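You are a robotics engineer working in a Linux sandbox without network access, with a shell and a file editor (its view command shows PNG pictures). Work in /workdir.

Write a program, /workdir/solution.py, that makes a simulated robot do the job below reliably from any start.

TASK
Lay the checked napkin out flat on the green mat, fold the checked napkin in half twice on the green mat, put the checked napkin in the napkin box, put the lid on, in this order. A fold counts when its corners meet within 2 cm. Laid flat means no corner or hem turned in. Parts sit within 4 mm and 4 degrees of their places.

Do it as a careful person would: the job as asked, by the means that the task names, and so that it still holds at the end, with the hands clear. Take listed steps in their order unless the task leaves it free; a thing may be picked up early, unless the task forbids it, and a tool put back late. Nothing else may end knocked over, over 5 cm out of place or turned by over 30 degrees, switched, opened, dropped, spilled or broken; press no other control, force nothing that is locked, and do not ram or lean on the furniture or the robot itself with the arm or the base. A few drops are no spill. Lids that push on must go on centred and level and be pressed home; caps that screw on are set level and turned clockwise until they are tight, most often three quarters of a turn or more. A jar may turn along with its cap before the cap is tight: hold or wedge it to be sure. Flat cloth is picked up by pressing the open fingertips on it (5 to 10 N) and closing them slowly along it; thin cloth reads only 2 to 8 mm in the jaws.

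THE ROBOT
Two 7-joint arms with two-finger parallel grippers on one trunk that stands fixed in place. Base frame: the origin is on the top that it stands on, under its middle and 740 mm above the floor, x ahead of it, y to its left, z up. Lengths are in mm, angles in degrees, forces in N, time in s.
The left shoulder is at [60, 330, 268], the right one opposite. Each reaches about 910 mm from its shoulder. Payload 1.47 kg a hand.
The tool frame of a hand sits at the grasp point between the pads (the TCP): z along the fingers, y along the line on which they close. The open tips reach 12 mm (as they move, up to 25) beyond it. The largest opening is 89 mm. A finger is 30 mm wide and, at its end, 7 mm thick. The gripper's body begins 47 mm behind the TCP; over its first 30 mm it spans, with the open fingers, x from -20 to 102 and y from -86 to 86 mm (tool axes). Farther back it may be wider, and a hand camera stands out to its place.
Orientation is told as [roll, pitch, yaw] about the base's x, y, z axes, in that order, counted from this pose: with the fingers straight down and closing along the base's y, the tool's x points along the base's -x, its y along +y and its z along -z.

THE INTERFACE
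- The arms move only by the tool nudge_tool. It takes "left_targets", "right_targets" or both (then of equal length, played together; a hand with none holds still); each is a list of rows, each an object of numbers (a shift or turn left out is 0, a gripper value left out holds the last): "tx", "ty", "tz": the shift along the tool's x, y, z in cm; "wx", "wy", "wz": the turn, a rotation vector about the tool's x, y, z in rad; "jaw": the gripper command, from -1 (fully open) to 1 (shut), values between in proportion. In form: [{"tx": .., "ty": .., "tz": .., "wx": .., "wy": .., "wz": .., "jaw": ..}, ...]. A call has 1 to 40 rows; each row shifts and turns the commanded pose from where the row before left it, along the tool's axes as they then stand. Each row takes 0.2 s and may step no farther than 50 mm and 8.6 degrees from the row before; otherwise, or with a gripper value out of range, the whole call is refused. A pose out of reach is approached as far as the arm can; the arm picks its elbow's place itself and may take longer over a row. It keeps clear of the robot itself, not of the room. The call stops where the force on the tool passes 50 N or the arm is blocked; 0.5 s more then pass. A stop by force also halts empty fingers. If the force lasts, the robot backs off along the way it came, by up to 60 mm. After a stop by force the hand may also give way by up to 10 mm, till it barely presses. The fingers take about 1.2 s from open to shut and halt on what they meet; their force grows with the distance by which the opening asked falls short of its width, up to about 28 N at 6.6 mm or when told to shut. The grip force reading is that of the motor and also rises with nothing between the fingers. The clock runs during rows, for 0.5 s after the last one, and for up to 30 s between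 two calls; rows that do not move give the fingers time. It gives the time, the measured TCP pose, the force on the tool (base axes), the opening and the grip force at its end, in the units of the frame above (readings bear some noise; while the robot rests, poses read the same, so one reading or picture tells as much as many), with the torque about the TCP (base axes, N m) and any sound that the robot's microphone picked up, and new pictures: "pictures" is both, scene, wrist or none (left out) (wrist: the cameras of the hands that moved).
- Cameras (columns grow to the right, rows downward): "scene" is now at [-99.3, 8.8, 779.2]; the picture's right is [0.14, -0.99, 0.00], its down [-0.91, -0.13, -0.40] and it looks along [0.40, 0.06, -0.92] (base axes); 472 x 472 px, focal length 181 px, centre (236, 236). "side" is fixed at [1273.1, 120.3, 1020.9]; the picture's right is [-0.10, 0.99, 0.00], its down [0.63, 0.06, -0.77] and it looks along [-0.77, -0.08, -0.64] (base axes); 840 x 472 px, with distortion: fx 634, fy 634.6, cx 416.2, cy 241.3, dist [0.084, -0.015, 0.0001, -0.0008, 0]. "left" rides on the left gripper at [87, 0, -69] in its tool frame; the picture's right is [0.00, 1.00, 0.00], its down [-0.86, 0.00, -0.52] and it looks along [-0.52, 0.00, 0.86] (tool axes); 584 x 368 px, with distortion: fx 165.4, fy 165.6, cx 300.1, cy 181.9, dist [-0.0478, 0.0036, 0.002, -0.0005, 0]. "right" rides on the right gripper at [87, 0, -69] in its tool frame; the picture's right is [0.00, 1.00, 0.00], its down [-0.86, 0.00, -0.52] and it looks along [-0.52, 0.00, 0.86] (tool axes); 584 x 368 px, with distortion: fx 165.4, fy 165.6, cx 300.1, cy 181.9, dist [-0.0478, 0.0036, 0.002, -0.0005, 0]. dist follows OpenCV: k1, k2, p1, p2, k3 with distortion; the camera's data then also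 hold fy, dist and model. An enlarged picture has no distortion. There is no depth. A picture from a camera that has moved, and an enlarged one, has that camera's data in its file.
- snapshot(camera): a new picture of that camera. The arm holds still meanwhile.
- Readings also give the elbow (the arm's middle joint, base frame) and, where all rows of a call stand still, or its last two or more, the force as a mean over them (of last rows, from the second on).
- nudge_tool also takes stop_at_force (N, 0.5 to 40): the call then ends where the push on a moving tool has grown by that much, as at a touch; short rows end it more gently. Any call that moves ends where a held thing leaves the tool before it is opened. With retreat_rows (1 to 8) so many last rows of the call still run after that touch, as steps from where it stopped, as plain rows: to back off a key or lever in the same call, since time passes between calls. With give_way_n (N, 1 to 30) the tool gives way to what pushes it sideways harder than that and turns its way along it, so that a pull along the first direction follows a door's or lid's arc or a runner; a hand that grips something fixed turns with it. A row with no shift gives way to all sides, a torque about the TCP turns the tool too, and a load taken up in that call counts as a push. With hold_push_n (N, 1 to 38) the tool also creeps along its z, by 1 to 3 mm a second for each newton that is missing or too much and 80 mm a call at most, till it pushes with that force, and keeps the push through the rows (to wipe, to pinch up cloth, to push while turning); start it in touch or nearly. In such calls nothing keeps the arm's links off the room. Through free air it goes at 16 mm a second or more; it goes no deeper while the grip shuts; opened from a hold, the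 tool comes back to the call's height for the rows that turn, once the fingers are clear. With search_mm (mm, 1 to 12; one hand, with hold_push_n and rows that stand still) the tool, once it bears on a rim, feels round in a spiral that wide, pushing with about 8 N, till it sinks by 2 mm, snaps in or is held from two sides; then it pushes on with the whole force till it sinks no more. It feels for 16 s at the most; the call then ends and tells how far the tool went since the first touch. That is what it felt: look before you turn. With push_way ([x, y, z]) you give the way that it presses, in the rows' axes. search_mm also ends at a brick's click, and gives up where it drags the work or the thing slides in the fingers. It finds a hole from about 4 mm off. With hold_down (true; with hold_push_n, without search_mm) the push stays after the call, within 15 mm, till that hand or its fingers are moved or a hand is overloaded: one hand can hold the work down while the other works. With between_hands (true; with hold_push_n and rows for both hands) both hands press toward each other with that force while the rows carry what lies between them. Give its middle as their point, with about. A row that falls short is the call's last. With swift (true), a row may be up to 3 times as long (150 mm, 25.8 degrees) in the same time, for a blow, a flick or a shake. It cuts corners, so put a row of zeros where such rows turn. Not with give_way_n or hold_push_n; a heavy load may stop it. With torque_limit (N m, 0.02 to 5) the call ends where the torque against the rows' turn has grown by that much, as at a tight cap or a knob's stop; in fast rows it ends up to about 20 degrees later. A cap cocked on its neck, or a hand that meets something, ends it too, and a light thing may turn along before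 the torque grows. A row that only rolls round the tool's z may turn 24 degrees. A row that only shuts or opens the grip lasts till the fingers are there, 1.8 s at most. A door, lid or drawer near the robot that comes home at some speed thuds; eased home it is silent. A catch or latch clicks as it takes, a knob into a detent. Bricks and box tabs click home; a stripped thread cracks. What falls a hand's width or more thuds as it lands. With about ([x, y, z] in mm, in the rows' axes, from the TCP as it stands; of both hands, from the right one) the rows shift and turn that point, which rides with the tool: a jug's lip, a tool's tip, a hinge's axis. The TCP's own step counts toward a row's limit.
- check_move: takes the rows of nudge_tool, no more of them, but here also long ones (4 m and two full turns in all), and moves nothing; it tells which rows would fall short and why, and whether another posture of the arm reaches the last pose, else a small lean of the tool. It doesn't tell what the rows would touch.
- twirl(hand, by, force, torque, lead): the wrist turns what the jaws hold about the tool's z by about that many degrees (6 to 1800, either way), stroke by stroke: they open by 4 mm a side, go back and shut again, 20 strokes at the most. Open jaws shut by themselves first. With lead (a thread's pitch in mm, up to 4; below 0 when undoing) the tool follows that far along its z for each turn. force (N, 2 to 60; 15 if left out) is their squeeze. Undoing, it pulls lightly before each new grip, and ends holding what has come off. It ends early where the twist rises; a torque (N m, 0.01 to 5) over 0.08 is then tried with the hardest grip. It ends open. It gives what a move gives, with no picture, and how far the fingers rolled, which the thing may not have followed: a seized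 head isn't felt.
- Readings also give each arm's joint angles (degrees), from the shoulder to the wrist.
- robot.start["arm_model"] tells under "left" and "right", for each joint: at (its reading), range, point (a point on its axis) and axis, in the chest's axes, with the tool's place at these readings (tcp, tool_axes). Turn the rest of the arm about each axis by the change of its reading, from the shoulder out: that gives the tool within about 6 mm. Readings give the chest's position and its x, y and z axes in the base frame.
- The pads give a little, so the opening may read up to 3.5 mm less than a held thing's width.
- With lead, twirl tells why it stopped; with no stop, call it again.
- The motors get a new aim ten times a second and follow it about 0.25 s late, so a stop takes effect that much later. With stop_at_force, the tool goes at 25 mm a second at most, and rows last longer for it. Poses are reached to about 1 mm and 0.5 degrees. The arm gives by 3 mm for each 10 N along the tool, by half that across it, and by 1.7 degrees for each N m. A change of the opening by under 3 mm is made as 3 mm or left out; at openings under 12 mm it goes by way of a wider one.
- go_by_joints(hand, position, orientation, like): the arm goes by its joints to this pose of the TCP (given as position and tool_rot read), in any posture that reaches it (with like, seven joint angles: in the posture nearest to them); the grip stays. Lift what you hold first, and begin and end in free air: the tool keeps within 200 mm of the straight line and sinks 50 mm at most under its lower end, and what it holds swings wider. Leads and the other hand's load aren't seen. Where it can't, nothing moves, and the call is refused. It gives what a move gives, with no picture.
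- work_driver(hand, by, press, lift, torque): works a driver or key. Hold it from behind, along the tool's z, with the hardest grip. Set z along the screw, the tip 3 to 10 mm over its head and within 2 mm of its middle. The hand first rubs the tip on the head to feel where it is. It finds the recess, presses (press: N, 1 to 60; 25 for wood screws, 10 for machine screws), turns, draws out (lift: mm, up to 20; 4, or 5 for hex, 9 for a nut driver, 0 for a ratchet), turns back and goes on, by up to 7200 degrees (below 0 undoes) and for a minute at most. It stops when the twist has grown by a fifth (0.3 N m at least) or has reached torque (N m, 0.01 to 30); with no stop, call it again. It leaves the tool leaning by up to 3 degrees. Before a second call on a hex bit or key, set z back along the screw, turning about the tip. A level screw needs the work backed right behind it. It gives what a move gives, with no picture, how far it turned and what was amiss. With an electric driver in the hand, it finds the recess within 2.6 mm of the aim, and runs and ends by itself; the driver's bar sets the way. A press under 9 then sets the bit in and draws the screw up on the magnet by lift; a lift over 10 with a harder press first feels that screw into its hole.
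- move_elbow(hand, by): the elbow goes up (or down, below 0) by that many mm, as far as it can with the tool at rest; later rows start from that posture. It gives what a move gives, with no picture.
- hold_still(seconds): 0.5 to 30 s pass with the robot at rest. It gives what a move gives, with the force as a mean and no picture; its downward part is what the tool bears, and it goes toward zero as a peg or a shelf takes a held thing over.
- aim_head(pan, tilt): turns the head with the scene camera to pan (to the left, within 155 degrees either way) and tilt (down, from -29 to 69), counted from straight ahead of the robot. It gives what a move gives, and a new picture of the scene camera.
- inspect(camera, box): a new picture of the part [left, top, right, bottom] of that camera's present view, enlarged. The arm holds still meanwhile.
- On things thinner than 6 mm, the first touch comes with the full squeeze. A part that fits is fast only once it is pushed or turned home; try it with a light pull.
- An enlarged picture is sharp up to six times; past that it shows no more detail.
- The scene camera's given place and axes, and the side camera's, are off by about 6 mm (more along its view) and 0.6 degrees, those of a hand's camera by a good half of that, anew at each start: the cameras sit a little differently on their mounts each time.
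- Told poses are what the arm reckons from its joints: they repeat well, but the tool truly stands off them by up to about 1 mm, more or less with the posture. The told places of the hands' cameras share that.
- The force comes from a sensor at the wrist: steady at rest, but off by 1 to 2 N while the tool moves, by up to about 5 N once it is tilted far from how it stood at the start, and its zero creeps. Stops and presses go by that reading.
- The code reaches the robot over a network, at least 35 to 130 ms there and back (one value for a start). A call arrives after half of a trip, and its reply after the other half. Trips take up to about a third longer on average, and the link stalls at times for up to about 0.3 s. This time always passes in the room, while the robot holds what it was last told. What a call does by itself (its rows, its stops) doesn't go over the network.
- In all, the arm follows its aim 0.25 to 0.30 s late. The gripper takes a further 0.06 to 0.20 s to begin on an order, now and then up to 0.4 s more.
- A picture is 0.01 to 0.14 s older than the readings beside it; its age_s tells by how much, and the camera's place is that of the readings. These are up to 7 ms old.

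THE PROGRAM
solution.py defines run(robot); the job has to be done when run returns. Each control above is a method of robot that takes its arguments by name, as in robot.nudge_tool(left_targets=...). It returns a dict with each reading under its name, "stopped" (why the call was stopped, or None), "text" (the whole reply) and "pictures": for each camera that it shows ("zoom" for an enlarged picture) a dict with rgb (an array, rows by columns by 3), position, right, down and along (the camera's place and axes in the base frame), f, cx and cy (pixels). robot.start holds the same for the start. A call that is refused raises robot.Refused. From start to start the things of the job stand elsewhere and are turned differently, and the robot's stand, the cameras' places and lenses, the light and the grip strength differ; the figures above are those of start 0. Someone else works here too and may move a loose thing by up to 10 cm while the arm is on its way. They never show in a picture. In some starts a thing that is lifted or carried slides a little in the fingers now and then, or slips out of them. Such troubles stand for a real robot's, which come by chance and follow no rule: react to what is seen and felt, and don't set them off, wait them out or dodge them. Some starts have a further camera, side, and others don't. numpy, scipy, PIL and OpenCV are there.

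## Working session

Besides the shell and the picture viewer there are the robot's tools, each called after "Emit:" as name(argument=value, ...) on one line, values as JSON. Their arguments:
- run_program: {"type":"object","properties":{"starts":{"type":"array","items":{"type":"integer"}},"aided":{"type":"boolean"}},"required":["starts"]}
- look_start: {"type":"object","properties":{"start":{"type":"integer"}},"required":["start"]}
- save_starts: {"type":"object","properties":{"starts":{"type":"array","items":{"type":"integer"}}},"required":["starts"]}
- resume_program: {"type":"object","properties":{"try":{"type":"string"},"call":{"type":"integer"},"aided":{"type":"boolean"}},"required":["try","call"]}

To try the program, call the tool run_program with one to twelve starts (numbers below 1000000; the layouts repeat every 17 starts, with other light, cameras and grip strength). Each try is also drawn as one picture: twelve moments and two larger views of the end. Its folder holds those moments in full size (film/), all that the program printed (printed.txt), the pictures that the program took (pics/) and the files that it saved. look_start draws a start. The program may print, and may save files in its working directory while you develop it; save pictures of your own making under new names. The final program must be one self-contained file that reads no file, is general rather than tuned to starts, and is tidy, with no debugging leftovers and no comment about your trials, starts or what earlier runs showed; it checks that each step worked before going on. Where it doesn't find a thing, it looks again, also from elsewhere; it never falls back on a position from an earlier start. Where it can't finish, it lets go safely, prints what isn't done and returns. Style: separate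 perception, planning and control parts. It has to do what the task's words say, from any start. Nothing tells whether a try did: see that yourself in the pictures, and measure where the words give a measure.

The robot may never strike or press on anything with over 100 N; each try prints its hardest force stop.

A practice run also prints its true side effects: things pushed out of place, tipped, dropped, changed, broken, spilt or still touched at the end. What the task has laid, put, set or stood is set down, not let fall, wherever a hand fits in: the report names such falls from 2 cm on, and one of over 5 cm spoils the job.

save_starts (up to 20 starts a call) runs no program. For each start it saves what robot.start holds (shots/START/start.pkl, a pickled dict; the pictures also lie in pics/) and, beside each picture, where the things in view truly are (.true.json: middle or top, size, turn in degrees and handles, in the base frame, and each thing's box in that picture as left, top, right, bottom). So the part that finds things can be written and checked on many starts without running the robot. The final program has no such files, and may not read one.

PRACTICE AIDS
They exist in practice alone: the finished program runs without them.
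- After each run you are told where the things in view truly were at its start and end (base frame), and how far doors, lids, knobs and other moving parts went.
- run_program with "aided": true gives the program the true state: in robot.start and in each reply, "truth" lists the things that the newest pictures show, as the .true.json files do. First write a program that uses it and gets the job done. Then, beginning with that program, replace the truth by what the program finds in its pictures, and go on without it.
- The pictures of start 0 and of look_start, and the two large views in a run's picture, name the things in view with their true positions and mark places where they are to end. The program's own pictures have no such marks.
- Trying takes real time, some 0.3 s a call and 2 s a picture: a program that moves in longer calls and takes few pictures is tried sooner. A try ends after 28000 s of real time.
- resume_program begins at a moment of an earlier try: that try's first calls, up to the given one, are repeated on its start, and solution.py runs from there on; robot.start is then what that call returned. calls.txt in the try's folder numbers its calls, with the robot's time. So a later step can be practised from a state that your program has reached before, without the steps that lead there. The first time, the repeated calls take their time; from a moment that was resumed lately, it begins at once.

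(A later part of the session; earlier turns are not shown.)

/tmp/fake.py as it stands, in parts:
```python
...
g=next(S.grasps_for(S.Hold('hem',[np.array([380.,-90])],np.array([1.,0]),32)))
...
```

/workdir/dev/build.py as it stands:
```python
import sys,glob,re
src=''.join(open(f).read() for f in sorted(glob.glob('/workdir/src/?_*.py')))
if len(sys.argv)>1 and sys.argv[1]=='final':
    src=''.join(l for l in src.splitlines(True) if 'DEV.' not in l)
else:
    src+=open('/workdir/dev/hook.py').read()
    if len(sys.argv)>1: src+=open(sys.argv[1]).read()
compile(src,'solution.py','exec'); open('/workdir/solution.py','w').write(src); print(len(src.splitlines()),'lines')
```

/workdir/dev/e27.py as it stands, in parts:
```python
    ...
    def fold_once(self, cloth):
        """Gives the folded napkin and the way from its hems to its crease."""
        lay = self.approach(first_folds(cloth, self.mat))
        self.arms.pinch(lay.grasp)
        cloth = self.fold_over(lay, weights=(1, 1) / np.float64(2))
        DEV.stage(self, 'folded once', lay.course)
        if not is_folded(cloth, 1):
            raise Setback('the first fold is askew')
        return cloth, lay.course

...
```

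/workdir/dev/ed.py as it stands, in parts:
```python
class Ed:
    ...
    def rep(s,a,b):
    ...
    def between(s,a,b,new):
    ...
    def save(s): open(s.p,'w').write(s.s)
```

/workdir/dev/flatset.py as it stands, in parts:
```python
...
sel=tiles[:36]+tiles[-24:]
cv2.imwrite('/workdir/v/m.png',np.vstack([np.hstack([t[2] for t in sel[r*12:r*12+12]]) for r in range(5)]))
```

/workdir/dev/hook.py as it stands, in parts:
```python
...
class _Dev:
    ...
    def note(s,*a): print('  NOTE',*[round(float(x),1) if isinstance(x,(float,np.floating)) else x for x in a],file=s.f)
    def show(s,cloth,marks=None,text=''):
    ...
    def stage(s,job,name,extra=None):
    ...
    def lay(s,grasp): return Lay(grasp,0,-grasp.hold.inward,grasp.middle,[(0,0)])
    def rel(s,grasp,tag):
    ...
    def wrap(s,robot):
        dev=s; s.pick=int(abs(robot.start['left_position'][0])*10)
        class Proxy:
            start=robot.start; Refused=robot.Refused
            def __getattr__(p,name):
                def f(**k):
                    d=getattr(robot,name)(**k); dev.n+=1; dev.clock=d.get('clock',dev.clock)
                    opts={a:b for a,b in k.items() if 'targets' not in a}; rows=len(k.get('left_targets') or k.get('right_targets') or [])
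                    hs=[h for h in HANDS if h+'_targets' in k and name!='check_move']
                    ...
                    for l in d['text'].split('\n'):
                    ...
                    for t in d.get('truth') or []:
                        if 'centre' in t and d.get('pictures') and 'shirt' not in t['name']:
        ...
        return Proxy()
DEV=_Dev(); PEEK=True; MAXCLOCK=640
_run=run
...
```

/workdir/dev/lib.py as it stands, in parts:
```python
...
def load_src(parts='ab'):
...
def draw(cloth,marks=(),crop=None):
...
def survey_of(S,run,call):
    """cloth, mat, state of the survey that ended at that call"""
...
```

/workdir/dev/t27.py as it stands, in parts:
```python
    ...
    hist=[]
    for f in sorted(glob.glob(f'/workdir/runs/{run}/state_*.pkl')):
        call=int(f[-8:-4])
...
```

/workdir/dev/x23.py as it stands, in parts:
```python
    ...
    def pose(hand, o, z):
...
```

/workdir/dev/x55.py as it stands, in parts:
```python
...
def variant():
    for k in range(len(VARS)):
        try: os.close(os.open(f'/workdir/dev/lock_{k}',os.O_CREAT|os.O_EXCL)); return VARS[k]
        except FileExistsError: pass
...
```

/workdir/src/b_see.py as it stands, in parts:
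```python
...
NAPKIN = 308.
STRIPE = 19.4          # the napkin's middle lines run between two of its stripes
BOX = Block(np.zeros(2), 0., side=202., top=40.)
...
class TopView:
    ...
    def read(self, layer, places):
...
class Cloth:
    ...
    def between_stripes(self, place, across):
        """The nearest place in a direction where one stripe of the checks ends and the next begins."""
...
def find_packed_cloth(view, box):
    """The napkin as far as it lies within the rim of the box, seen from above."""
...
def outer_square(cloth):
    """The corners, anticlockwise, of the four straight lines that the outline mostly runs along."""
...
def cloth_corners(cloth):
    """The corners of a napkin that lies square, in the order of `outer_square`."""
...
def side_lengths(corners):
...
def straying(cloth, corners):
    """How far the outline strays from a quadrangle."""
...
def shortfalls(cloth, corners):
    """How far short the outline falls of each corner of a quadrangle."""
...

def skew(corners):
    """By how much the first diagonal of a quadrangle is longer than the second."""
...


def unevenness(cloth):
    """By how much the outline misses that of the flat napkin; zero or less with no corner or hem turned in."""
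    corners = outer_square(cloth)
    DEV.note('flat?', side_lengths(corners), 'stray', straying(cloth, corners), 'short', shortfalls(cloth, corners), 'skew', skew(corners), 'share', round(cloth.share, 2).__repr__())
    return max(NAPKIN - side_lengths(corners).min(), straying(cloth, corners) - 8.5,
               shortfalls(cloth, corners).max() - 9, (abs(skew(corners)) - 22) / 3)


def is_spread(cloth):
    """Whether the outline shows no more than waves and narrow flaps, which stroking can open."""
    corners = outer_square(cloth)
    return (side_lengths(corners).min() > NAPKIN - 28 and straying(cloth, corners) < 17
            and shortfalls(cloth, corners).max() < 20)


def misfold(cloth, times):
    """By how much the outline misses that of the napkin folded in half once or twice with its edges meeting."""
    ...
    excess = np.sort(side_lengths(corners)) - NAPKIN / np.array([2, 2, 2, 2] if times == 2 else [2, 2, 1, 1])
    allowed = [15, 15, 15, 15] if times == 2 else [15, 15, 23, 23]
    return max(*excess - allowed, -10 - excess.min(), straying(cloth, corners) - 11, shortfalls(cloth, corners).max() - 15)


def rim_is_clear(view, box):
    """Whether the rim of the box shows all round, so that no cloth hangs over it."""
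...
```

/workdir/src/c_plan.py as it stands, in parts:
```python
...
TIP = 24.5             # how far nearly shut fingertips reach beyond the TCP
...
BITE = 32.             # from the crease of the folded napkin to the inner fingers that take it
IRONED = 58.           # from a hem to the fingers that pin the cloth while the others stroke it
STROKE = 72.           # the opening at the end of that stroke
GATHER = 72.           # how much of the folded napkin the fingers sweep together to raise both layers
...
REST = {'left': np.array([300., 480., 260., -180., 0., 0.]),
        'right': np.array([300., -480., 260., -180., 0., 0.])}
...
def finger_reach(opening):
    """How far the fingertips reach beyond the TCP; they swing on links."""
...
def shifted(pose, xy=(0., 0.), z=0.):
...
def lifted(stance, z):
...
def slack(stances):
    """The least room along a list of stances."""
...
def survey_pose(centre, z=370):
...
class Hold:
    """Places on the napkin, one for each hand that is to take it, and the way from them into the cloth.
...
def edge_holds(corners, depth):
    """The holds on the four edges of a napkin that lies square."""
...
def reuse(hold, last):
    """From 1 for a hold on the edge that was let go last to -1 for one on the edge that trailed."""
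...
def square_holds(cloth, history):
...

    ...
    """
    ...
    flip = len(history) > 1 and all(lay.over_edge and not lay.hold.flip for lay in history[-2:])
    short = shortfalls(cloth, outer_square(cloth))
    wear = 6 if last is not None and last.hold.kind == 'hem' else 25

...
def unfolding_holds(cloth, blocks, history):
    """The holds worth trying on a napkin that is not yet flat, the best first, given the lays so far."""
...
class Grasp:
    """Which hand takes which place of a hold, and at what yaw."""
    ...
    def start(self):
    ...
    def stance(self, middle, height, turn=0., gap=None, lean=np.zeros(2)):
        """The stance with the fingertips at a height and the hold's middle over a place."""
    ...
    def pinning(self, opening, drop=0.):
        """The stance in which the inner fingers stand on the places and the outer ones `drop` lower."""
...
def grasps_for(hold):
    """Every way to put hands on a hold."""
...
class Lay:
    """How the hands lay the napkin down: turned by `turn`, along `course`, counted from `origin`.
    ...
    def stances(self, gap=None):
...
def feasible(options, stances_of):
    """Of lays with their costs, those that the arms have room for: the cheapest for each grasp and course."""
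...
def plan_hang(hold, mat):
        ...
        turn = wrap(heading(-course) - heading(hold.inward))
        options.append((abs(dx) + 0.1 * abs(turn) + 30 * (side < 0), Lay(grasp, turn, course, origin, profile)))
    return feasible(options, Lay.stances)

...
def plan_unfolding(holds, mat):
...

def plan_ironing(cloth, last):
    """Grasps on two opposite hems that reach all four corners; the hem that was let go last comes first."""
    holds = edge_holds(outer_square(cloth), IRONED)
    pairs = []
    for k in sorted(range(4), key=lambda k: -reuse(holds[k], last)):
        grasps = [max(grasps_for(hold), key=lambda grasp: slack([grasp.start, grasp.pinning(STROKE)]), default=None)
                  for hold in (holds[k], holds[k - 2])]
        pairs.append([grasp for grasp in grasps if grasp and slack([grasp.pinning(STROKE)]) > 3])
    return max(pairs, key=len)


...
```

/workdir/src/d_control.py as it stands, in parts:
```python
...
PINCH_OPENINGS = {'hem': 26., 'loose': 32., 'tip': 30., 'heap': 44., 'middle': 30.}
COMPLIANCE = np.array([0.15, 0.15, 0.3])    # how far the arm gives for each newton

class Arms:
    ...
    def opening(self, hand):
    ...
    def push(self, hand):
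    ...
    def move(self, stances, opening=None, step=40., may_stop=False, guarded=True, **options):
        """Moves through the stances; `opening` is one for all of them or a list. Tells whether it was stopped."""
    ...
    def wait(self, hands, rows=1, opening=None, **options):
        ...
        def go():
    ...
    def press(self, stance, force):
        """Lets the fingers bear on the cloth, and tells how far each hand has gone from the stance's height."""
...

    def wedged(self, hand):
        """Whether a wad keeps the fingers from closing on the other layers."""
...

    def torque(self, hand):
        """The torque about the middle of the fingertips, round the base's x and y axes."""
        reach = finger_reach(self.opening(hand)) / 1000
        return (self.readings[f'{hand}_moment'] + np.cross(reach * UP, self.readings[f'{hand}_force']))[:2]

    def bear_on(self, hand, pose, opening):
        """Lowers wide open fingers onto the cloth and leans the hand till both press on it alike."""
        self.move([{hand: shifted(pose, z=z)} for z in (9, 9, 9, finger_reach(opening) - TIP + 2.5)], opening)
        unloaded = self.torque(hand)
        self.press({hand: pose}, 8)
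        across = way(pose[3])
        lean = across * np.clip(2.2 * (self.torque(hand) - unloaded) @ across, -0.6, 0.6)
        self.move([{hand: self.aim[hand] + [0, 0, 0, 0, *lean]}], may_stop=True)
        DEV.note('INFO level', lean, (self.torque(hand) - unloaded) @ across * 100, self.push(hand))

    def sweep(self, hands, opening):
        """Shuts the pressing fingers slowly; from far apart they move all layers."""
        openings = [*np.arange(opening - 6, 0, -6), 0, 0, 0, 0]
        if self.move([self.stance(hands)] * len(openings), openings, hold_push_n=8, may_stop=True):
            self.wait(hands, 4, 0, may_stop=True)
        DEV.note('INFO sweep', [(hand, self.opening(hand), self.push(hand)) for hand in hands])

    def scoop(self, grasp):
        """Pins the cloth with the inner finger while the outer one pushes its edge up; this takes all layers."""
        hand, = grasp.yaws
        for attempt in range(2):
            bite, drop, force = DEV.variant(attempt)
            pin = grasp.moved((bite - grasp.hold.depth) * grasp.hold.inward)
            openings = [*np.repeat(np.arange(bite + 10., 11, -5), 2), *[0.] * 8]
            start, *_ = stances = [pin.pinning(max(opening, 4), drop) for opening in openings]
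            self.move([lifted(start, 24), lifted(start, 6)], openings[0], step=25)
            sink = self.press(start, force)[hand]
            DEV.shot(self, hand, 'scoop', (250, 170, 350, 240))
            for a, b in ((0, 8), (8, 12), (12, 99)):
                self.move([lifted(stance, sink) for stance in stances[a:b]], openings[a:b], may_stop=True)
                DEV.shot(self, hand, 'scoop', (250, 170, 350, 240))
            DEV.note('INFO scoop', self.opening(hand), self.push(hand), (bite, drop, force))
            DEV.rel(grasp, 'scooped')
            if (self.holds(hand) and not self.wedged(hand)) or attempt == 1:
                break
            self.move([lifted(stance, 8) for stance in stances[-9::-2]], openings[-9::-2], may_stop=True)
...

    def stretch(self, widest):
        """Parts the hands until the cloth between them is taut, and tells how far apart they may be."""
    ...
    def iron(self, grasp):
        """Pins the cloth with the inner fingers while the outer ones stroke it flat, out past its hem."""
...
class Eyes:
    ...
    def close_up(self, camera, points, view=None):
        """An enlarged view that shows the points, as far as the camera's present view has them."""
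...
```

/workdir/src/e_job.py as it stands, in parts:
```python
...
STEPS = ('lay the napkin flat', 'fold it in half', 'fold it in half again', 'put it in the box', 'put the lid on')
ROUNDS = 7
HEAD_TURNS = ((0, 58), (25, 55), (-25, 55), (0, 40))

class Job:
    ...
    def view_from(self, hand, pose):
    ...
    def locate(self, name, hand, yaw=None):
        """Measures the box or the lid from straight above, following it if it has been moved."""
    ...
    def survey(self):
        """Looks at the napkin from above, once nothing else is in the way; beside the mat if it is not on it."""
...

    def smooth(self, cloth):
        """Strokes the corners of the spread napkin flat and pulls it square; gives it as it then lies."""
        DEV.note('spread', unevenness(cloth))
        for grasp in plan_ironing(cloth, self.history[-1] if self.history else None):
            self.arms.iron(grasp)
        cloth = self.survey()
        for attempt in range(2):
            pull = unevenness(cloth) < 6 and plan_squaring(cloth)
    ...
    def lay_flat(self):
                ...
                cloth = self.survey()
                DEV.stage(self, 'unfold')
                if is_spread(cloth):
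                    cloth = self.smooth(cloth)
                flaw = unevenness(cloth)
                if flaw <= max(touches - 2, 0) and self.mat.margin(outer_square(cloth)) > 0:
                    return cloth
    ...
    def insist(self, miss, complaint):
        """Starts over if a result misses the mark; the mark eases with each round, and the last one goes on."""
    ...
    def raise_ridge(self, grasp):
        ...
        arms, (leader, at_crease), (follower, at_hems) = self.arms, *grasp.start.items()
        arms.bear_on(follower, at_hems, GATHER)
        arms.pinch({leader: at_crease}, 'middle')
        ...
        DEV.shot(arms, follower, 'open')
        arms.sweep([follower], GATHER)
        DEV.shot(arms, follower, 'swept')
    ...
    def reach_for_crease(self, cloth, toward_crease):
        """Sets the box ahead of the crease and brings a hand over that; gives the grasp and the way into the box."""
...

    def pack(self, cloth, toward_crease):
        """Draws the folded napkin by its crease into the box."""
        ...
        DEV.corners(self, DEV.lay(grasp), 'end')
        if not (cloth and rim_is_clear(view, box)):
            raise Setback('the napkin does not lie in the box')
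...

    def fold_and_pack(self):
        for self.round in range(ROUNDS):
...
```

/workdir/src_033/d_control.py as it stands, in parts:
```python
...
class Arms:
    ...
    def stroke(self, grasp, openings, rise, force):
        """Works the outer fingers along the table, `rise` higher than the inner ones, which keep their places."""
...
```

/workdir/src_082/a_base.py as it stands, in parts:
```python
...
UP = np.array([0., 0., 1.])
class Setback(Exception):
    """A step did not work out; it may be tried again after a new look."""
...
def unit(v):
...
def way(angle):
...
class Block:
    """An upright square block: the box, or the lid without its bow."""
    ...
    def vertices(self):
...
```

```bash
cd /workdir; cp -r src src_083; cat dev/ed.py; cat > /tmp/e1.py <<'E'
import sys; sys.path.insert(0,'/workdir/dev')
from ed import Ed
b=Ed('b')
b.rep("STRIPE = 19.4 ","STRIPE = 19.6 ")
b.rep('''def skew(corners):''','''def corner_losses(cloth):
    """How far short the outline falls of each corner of the flat napkin, as the checks beside it place that corner."""
    corners, whole = cloth_corners(cloth), []
    for k, corner in enumerate(corners):
        ways = unit(corners[k - 1] - corner), unit(corners[k - 3] - corner)
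        third_check = corner + 34 * sum(ways)
        for across in ways:
            third_check = cloth.between_stripes(third_check, across)
        whole.append(third_check - 2 * STRIPE * sum(ways))
    return shortfalls(cloth, np.array(whole))


def skew(corners):''')
b.rep("'skew', skew(corners), 'share'","'loss', corner_losses(cloth), 'skew', skew(corners), 'share'")
b.rep('''               shortfalls(cloth, corners).max() - 9, (abs(skew(corners)) - 22) / 3)''','''               shortfalls(cloth, corners).max() - 9, corner_losses(cloth).max() - 7.2, (abs(skew(corners)) - 22) / 3)''')
b.rep('''def is_spread(cloth):
    """Whether the outline shows no more than waves and narrow flaps, which stroking can open."""
    corners = outer_square(cloth)
    return (side_lengths(corners).min() > NAPKIN - 28 and straying(cloth, corners) < 17
            and shortfalls(cloth, corners).max() < 20)''','''def is_spread(cloth, flap=20):
    """Whether the outline shows no more than waves and flaps up to some width, which stroking can open."""
    corners = outer_square(cloth)
    return (side_lengths(corners).min() > NAPKIN - 28 and straying(cloth, corners) < 0.85 * flap
            and shortfalls(cloth, corners).max() < flap)''')
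b.rep("allowed = [15, 15, 15, 15] if times == 2","allowed = [16, 16, 16, 16] if times == 2")
b.save()

c=Ed('c')
c.rep("    short = shortfalls(cloth, outer_square(cloth))\n","    short = np.maximum(shortfalls(cloth, outer_square(cloth)), corner_losses(cloth))\n")
c.rep('''Lay(grasp, turn, course, origin, profile)))
    return feasible(options, Lay.stances)''','''Lay(grasp, turn, course, origin, profile)))
    return feasible(options, lambda lay: [{**REST, **stance} for stance in lay.stances()])''')
c.rep('''def plan_ironing(cloth, last):
    """Grasps on two opposite hems that reach all four corners; the hem that was let go last comes first."""
    holds = edge_holds(outer_square(cloth), IRONED)
    pairs = []
    for k in sorted(range(4), key=lambda k: -reuse(holds[k], last)):
        grasps = [max(grasps_for(hold), key=lambda grasp: slack([grasp.start, grasp.pinning(STROKE)]), default=None)
                  for hold in (holds[k], holds[k - 2])]
        pairs.append([grasp for grasp in grasps if grasp and slack([grasp.pinning(STROKE)]) > 3])
    return max(pairs, key=len)
''','''def stroking_grasps(holds):
    """The roomiest grasp on each of the holds that the hands can stroke from."""
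    def room(grasp):
        return slack([grasp.start, grasp.pinning(STROKE)])

    grasps = [max(grasps_for(hold), key=room, default=None) for hold in holds]
    return [grasp for grasp in grasps if grasp and room(grasp) > 3]


def plan_ironing(cloth, last):
    """Grasps on two opposite hems that reach all four corners; the hem that was let go last comes first."""
    holds = edge_holds(outer_square(cloth), IRONED)
    order = sorted(range(4), key=lambda k: -reuse(holds[k], last))
    return max((stroking_grasps([holds[k], holds[k - 2]]) for k in order), key=len)


def plan_flap_strokes(cloth, history):
    """Grasps that stroke out, along the diagonal, the corner flaps that hanging has not opened."""
    hung = any(lay.over_edge for lay in history[-1:]) or [lay.hold.kind for lay in history[-2:]] == ['hem'] * 2
    if not (hung and is_spread(cloth, flap=50)):
        return []
    corners, holds = outer_square(cloth), []
    for corner, short in zip(corners, shortfalls(cloth, corners)):
        inward = unit(corners.mean(0) - corner)
        if short > 15:
            holds.append(Hold('tip', [corner + (2 * short + 26) * inward], inward))
    return stroking_grasps(holds)
''')
c.save()

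d=Ed('d')
d.between('''    def wedged(self, hand):''','''    def stretch(self, widest):''','''    def torque(self, hand):
        """The torque about the middle of the fingertips, round the base's x and y axes."""
        reach = finger_reach(self.opening(hand)) / 1000
        return (self.readings[f'{hand}_moment'] + np.cross(reach * UP, self.readings[f'{hand}_force']))[:2]

    def bear_on(self, hand, pose):
        """Lowers wide open fingers onto the cloth and leans the hand till both press on it alike."""
        self.move([{hand: shifted(pose, z=z)} for z in (9, 9, 9, finger_reach(GATHER) - TIP + 2.5)], GATHER)
        unloaded, across = self.torque(hand), way(pose[3])
        self.press({hand: pose}, FIRM_PUSH)
        for _ in range(4):
            bias = (self.torque(hand) - unloaded) @ across
            DEV.note('INFO level', bias * 100, self.push(hand))
            if abs(bias) < 0.06:
                break
            self.move([{hand: self.aim[hand] + [0, 0, 0, 0, *across * np.clip(1.8 * bias, -0.4, 0.4)]}], may_stop=True)

    def sweep(self, hand):
        """Shuts the pressing fingers slowly, rising as they reach farther; from far apart they move all layers."""
        openings = [*np.arange(GATHER - 4, 11, -4), *[0.] * 7]
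        self.move([self.stance([hand], z=finger_reach(max(opening, 4)) - finger_reach(GATHER)) for opening in openings],
                  openings, may_stop=True)
        DEV.note('INFO sweep', self.opening(hand), self.push(hand))

    def scoop(self, grasp):
        """Pins the cloth with the inner finger while the outer one pushes its edge up; this takes all layers.

        The opening tells when the top layer has come up alone, or a wad has kept the fingers apart.
        """
        hand, = grasp.yaws
        openings = [*np.repeat(np.arange(BITE + 10, 11, -5), 2), *[0.] * 8]
        start, *_ = stances = [grasp.pinning(max(opening, 4), drop=2.) for opening in openings]
        for attempt in range(3):
            if attempt:
                self.move([lifted(stance, 8) for stance in stances[-9::-2]], openings[-9::-2], may_stop=True)
            self.move([lifted(start, 24), lifted(start, 6)], openings[0], step=25)
            sink = self.press(start, FIRM_PUSH)[hand]
            self.move([lifted(stance, sink) for stance in stances], openings, may_stop=True)
            DEV.note('INFO scoop', self.opening(hand), self.push(hand))
            DEV.rel(grasp, 'scooped')
            if 2.7 < self.opening(hand) < 8:
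                break
        self.move([self.stance(start, z=16)], may_stop=True)
        if not self.holds(hand):
            raise Setback('the fingers are empty')

''')
d.rep('''COMPLIANCE =''','''FIRM_PUSH = 12.5                            # with which the fingers move the lower layers as well
COMPLIANCE =''')
d.save()

e=Ed('e')
e.rep("ROUNDS = 7\n","ROUNDS = 6\n")
e.rep('''                DEV.stage(self, 'unfold')
                if is_spread(cloth):
                    cloth = self.smooth(cloth)
''','''                DEV.stage(self, 'unfold')
                cloth = self.stroke(cloth, plan_flap_strokes(cloth, self.history))
                if is_spread(cloth):
                    cloth = self.smooth(cloth)
''')
e.rep('''    def smooth(self, cloth):''','''    def stroke(self, cloth, grasps):
        """Strokes the napkin outward from each of the grasps, and gives it as it then lies."""
        for grasp in grasps:
            DEV.note('plan stroke', grasp.hold.kind, grasp.middle)
            self.arms.iron(grasp)
        return self.survey() if grasps else cloth

    def smooth(self, cloth):''')
e.rep('''        for grasp in plan_ironing(cloth, self.history[-1] if self.history else None):
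            self.arms.iron(grasp)
        cloth = self.survey()
''','''        cloth = self.stroke(cloth, plan_ironing(cloth, self.history[-1] if self.history else None))
''')
e.rep("arms.bear_on(follower, at_hems, GATHER)","arms.bear_on(follower, at_hems)")
e.rep("arms.sweep([follower], GATHER)","arms.sweep(follower)")
e.between('''    def pack(self, cloth, toward_crease):''','''    def fold_and_pack(self):''','''    def draw_into_box(self, cloth, toward_crease):
        """Draws the folded napkin by its crease over the wall of the box, and lets go."""
        grasp, path = self.reach_for_crease(cloth, toward_crease)
        DEV.corners(self, DEV.lay(grasp), 'before')
        self.arms.scoop(grasp)
        self.arms.move(path, step=14, may_stop=True)
        self.arms.wait(grasp.yaws, 3, 22, may_stop=True)
        self.arms.move([self.arms.stance(grasp.yaws, 18 * grasp.hold.inward, 70)], step=15, may_stop=True)
        DEV.keep = DEV.lay(grasp)

    def cloth_in_box(self):
        """The napkin, if it lies wholly in the box."""
        box = self.locate('box', 'left')
        view = self.view_from('right', survey_pose(np.maximum(box.centre, [260, -np.inf]), 300))
        view = self.eyes.close_up('right', replace(box, side=box.side + 50).vertices(), view)
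        cloth = find_packed_cloth(view, box)
        DEV.stage(self, 'packed')
        DEV.show(cloth) if cloth else None
        DEV.corners(self, DEV.keep, 'end')
        return cloth if cloth and cloth.share > 0.15 and rim_is_clear(view, box) else None

    def pack(self, cloth, toward_crease):
        """Puts the folded napkin in the box, and tries again as long as it stays behind well folded."""
        for attempt in range(3):
            self.draw_into_box(cloth, toward_crease)
            packed = self.cloth_in_box()
            if packed:
                self.insist(misfold(packed, 2) - 1, 'the napkin has come askew in the box')
                return
            cloth = self.survey()
            if misfold(cloth, 2) > 2:
                break
        raise Setback('the napkin does not lie in the box')

''')
e.save()
E
python3 /tmp/e1.py && grep -n "wedged" src/*.py; cat /tmp/fake.py | head -60; cat dev/sm.py
```

```text
class Ed:
    def __init__(s,name):
        import glob; s.p=glob.glob(f'/workdir/src/{name}_*.py')[0]; s.s=open(s.p).read()
    def rep(s,a,b):
        assert s.s.count(a)==1,(s.s.count(a),a); s.s=s.s.replace(a,b); return s
    def between(s,a,b,new):
        i=s.s.index(a); j=s.s.index(b,i+1) if b else len(s.s); s.s=s.s[:i]+new+s.s[j:]; return s
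    def save(s): open(s.p,'w').write(s.s)
import importlib.util,numpy as np,pickle,glob,os,sys
from scipy.spatial.transform import Rotation as R
os.chdir('/tmp'); sp=importlib.util.spec_from_file_location('s','/workdir/solution.py'); S=importlib.util.module_from_spec(sp); sys.modules['s']=S; sp.loader.exec_module(S)
class Fake:
    class Refused(Exception): pass
    def __init__(s):
        s.start=pickle.load(open(sorted(glob.glob('/workdir/shots/*/start.pkl'))[0],'rb')); s.d=dict(s.start)
        s.T={h:(np.array(s.d[h+'_position'],float),S.tool_axes(np.array([0,0,0,s.d[h+'_tool_rot'][2],0,0.]))) for h in S.HANDS}
    def nudge_tool(s,**k):
        for h in S.HANDS:
            p,A=s.T[h]
            for r in k.get(h+'_targets',[]):
                t=np.array([r['tx'],r['ty'],r['tz']])*10; w=[r['wx'],r['wy'],r['wz']]
                assert np.linalg.norm(t)<=50.01 and np.degrees(np.linalg.norm(w))<8.61
                p=p+A@t; A=A@R.from_rotvec(w).as_matrix()
                if 'jaw' in r: s.d[h+'_opening']=max((1-r['jaw'])*44.5,10)
            s.T[h]=p,A; s.d[h+'_position']=list(p); s.d[h+'_tool_rot']=list(R.from_matrix(A@np.diag([-1.,1,-1])).as_euler('xyz',degrees=True))
            s.d[h+'_force']=[0,0,k.get('hold_push_n',0)]
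            if h+'_targets' in k: print(h[0],len(k[h+'_targets']),p.round(1),np.round(s.d[h+'_tool_rot'],1),s.d[h+'_opening'])
        s.d['stopped']=None; return dict(s.d)
    def inspect(s,**k): return {'pictures':{'zoom':{'rgb':np.zeros((9,9,3),np.uint8)}}}
S.DEV.pick=0
r=Fake(); job=S.Job(r); a=job.arms
S.Arms.measured0=S.Arms.measured
def measured(self,h):
    p=S.Arms.measured0(self,h); p[3]=self.aim[h][3]+S.wrap(p[3]-self.aim[h][3]); return p
S.Arms.measured=measured
g=next(S.grasps_for(S.Hold('hem',[np.array([380.,-90])],np.array([1.,0]),32)))
p=S.shifted(g.start['left'],z=130); r.T['left']=(p[:3].copy(),S.tool_axes(p)); a.aim['left']=p; a.aim['right']=S.REST['right'].copy(); r.T['right']=(S.REST['right'][:3].copy(),S.tool_axes(S.REST['right'])); a.scoop(g)
print('bear'); a.bear_on('left',g.start['left'],72)
print('lid'); print(job.press_lid_home('left'))
a.let_fall_outward(['left'],np.array([1.,0]),-8)
print(S.pair_slack({**S.FAR_REST,'right':S.hover_pose('right',np.array([404.,256]),230)})); print([S.arm_slack(h,p) for h,p in S.FAR_REST.items()])
import sys,re,numpy as np
for f in sys.argv[1:]:
    print('==',f.split('/')[-1]); clock=0; out=[]; last=None
    for l in open(f+'/log.txt'):
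        m=re.match(r'\[(\d+) \d+s c([\d.]+)\]',l)
        if m: call,clock=int(m.group(1)),float(m.group(2)); continue
        m=re.match(r'  TRUE napkin (\[\[.*\]\]) open (\S+) top (\S+) d (.*)',l)
        if m: C=np.array(eval(m.group(1))); last=f"{m.group(2)} z{','.join(map(str,C[:,2]))} {m.group(4).replace(' ','')}"; continue
        t=l.split()
        if 'NOTE plan' in l and 'middle' not in l:
            if t[2]=='square': out.append(f'  {clock:.0f} {last} SQ')
            elif t[2]=='hem': out.append(f"  {clock:.0f} {last} {' '.join(t[2:]).replace('w308 ','')}")
            elif out and out[-1].startswith('  .'): out[-1]+=f" {t[2][0]}{t[3][1]}{t[-2]}"
            else: out.append(f"  . {clock:.0f} {last} {t[2][0]}{t[3][1]}{t[-2]}")
        elif 'NOTE spread' in l: out.append(f'  {clock:.0f} {last} iron')
        elif 'REL before' in l and last and float(last.split()[0])>0.8: out.append(f'  {clock:.0f} {last} FLAT')
        elif 'NOTE RESULT' in l: out.append(f"  {clock:.0f} RESULT {l.split('RESULT')[1].split('top')[0].replace(' ','')}")
        elif 'NOTE FOLD' in l: out[-1]+=' '+re.sub(r'\s+',' ',re.sub(r'\.\d?','',l.split('NOTE')[1]))
        elif any(k in l for k in('SETBACK','TROUBLE','EXCEPTION','MOVED')): out.append(f'  {clock:.0f} #{call} '+l.strip()[5:110])
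    print('\n'.join(out))
```

```bash
cd /workdir; python3 - <<'E'
import sys; sys.path.insert(0,'/workdir/dev')
from ed import Ed
Ed('e').rep("cloth and cloth.share > 0.15 and rim","cloth and rim").save()
s=open('dev/sm.py').read().replace("            if t[2]=='square'","            if t[2]=='stroke': out+=[f'  {clock:.0f} {last} EAR']*(t[3]=='tip')\n            elif t[2]=='square'").replace("        elif 'NOTE RESULT'","        elif 'INFO s' in l: out.append('      '+l.strip()[10:])\n        elif 'NOTE RESULT'"); open('dev/sm.py','w').write(s)
s=open('dev/hook.py').read().replace("PEEK=True; MAXCLOCK=640","PEEK=False; MAXCLOCK=600").replace("s.pick=int(abs(robot.start['left_position'][0])*10)","pass"); open('dev/hook.py','w').write(s)
s=open('/tmp/fake.py').read().replace("a.bear_on('left',g.start['left'],72)","a.bear_on('left',g.start['left']); print('sweep'); a.sweep('left')").replace("S.DEV.pick=0\n",""); open('/tmp/fake.py','w').write(s)
E
python3 dev/build.py; python3 /tmp/fake.py | head -40; cat > /tmp/t2.py <<'E'
import sys,time; sys.path.insert(0,'/workdir/dev')
from lib import *
S=load_src('abc')
n=0; tiles=[]
for run in ['083_start32','083_start29','083_start18','083_start31','083_start21','083_start27']:
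    for f in sorted(glob.glob(f'/workdir/runs/{run}/state_*.pkl')):
        call=int(f[-8:-4])
        try: cloth,mat,st,mounts,aim=survey_of(S,run,call)
        except Exception as e: print('skip',run,call,repr(e)[:60]); continue
        if cloth is None or st['done']==3: continue
        hist=[S.Lay(S.Grasp(S.Hold(**a),y),*r) for a,y,*r in st['history']]
        if hist and hist[-1].hold.kind=='hem': hist[-1].over_edge=len(hist[-1].profile)==7
        t=time.time(); u=S.unevenness(cloth); g=S.plan_flap_strokes(cloth,hist); n+=1
        blocks={k:S.Block(**v) for k,v in st['blocks'].items()}
        if cloth.share>0.3 or n%3==0:
            holds=S.unfolding_holds(cloth,blocks,hist); lay=next(S.plan_unfolding(holds,mat),None)
            if lay is None: print('NO LAY',run,call)
        if S.is_spread(cloth): assert len(S.plan_ironing(cloth,hist[-1]))>=1
        if cloth.share>0.85: print(run,call,round(cloth.share,2),round(u,1),S.shortfalls(cloth,S.outer_square(cloth)),S.corner_losses(cloth),round(S.straying(cloth,S.outer_square(cloth))),[x.yaws for x in g],round(time.time()-t,1))
        if g:
            tiles.append(cv2.resize(draw(cloth,[p for x in g for p in (x.middle,x.middle-19*x.hold.inward,x.middle-72*x.hold.inward)]),(640,494)))
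while len(tiles)%3: tiles.append(tiles[0]*0)
cv2.imwrite('/workdir/v/m.png',np.vstack([np.hstack(tiles[i:i+3]) for i in range(0,len(tiles),3)]))
E
python3 /tmp/t2.py 2>&1 | sed 's/np.float64//g'
```

```text
2209 lines
l 6 [358.  -90.   29.3] [-2.3  0.  90. ] 42.0
l 2 [358.  -90.   29.3] [-2.3  0.  90. ] 42.0
l 22 [375.7 -90.   30.7] [-5.5  0.  90. ] 10
l 7 [358.  -90.   31.3] [-2.3  0.  90. ] 42.0
l 2 [358.  -90.   29.3] [-2.3  0.  90. ] 42.0
l 2 [358.  -90.   29.3] [-2.3  0.  90. ] 42.0
l 22 [375.7 -90.   30.7] [-5.5  0.  90. ] 10
l 7 [358.  -90.   31.3] [-2.3  0.  90. ] 42.0
l 2 [358.  -90.   29.3] [-2.3  0.  90. ] 42.0
l 2 [358.  -90.   29.3] [-2.3  0.  90. ] 42.0
l 22 [375.7 -90.   30.7] [-5.5  0.  90. ] 10
l 1 [375.7 -90.   46.7] [-5.5  0.  90. ] 10
bear
l 4 [380.  -90.   20.7] [-0. -0. 90.] 72.0
l 2 [380.  -90.   20.7] [-0. -0. 90.] 72.0
sweep
l 22 [380.  -90.   27.5] [-0. -0. 90.] 10
lid
l 5 [380.  -90.   27.5] [-0. -0. 90.] 10
l 1 [380.  -90.   27.5] [-0. -0. 90.] 72.0
l 2 [380.  -90.   27.5] [-0. -0. 90.] 72.0
l 5 [380.  -90.   27.5] [-0. -0. 90.] 72.0
l 1 [380.  -90.   39.8] [-0. -0. 90.] 72.0
True
l 6 [342.  -90.   31.8] [-0. -0. 90.] 28.0
156.51603034960473
[np.float64(115.0), np.float64(115.0)]
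083_start32 111 1.05 4.0 [7.5 8.  0.8 4.3] [11.2  7.4  1.8  1.6] 9 [] 0.6
083_start32 248 0.93 37.4 [13.   4.7 10.9  5.2] [11.9  5.8  8.1 11. ] 11 [] 0.2
083_start32 261 1.05 17.6 [26.6  2.4  6.5  6.4] [4.6 6.6 7.5 2.5] 20 [] 0.5
083_start32 278 1.06 19.2 [ 7.6  4.8 28.2  3.9] [8.7 6.6 5.4 3. ] 20 [{'right': -134.87015877103505}] 0.5
083_start32 299 1.04 20.9 [29.9  6.1 15.8  8. ] [ 6.4  8.8 19.9 22.7] 21 [{'left': -228.36020045186186}, {'left': -228.3007240546901}] 0.3
083_start32 312 1.04 20.6 [16.   1.5 29.6  6. ] [22.1  9.3  5.4  6.1] 21 [{'right': -135.12756535253058}, {'right': -135.2827933108473}] 0.4
083_start32 329 1.04 21.5 [30.5  5.5 16.8  7.7] [ 6.1 10.4 22.5 18.8] 22 [{'left': -226.53073744462392}, {'left': -228.32046033936592}] 0.5
083_start29 124 0.89 43.1 [ 7.6  0.4 28.   0.8] [13.5  0.6 10.   6.9] 20 [] 0.5
083_start29 137 1.04 18.6 [ 3.8  2.3 27.6  3.3] [ 5.8  0.5 11.   5.6] 20 [{'left': -231.53870105518035}] 0.5
083_start29 154 1.06 18.9 [ 5.7  1.2 27.9  3.4] [ 7.3  1.8 22.7  2.9] 20 [{'right': -134.29222704832355}] 0.4
083_start29 200 0.91 26.2 [35.2  5.5  7.8  1.5] [26.5  7.8  4.9  7.8] 25 [] 0.4
083_start29 213 1.08 -2.1 [1.9 6.  4.3 3.3] [0.9 5.1 1.8 1.7] 4 [] 0.6
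083_start18 125 0.88 52.9 [0.3 0.9 1.3 2.2] [ 2.9  3.1 19.1  7.6] 27 [] 0.4
083_start18 142 1.06 1.5 [6.2 1.5 3.8 3.3] [8.7 0.4 2.1 6.3] 5 [] 0.6
083_start18 172 1.07 6.0 [9.7 5.8 8.5 2.5] [13.2  4.8  6.6  0.8] 7 [] 0.5
083_start18 202 1.08 2.4 [7.5 3.3 9.6 2.1] [7.7 1.  9.6 0.8] 8 [] 0.5
083_start18 296 1.05 0.6 [7.1 1.3 0.6 5.8] [4.1 2.6 1.6 1.7] 9 [] 0.5
083_start31 179 0.88 48.8 [2.4 1.6 6.3 3.6] [ 0.5  2.6  9.9 17.7] 9 [] 0.4
083_start31 192 1.07 -0.7 [2.2 7.6 5.7 6.3] [2.9 6.5 5.8 3.8] 6 [] 0.5
083_start31 222 1.06 6.1 [15.1  2.2  8.   4.4] [13.1  6.6  5.4  3.3] 11 [{'right': -133.6760297758746}] 0.5
083_start31 346 0.96 21.4 [ 2.2 14.4  1.5  5.8] [10.1 20.8  4.8  4.2] 10 [] 0.5
083_start21 164 1.01 4.8 [7.  3.9 6.3 2.4] [ 5.6  3.8 12.   1.7] 8 [] 0.6
083_start21 200 1.07 -0.4 [4.6 8.1 3.  5.6] [5.5 6.8 0.1 2.8] 6 [] 0.6
083_start21 328 1.05 0.4 [4.8 6.1 2.7 8.3] [0.4 1.9 1.  7.1] 9 [] 0.5
083_start27 202 1.07 -2.3 [3.3 4.6 1.6 3.6] [2.3 4.  0.3 2.7] 3 [] 0.6
```

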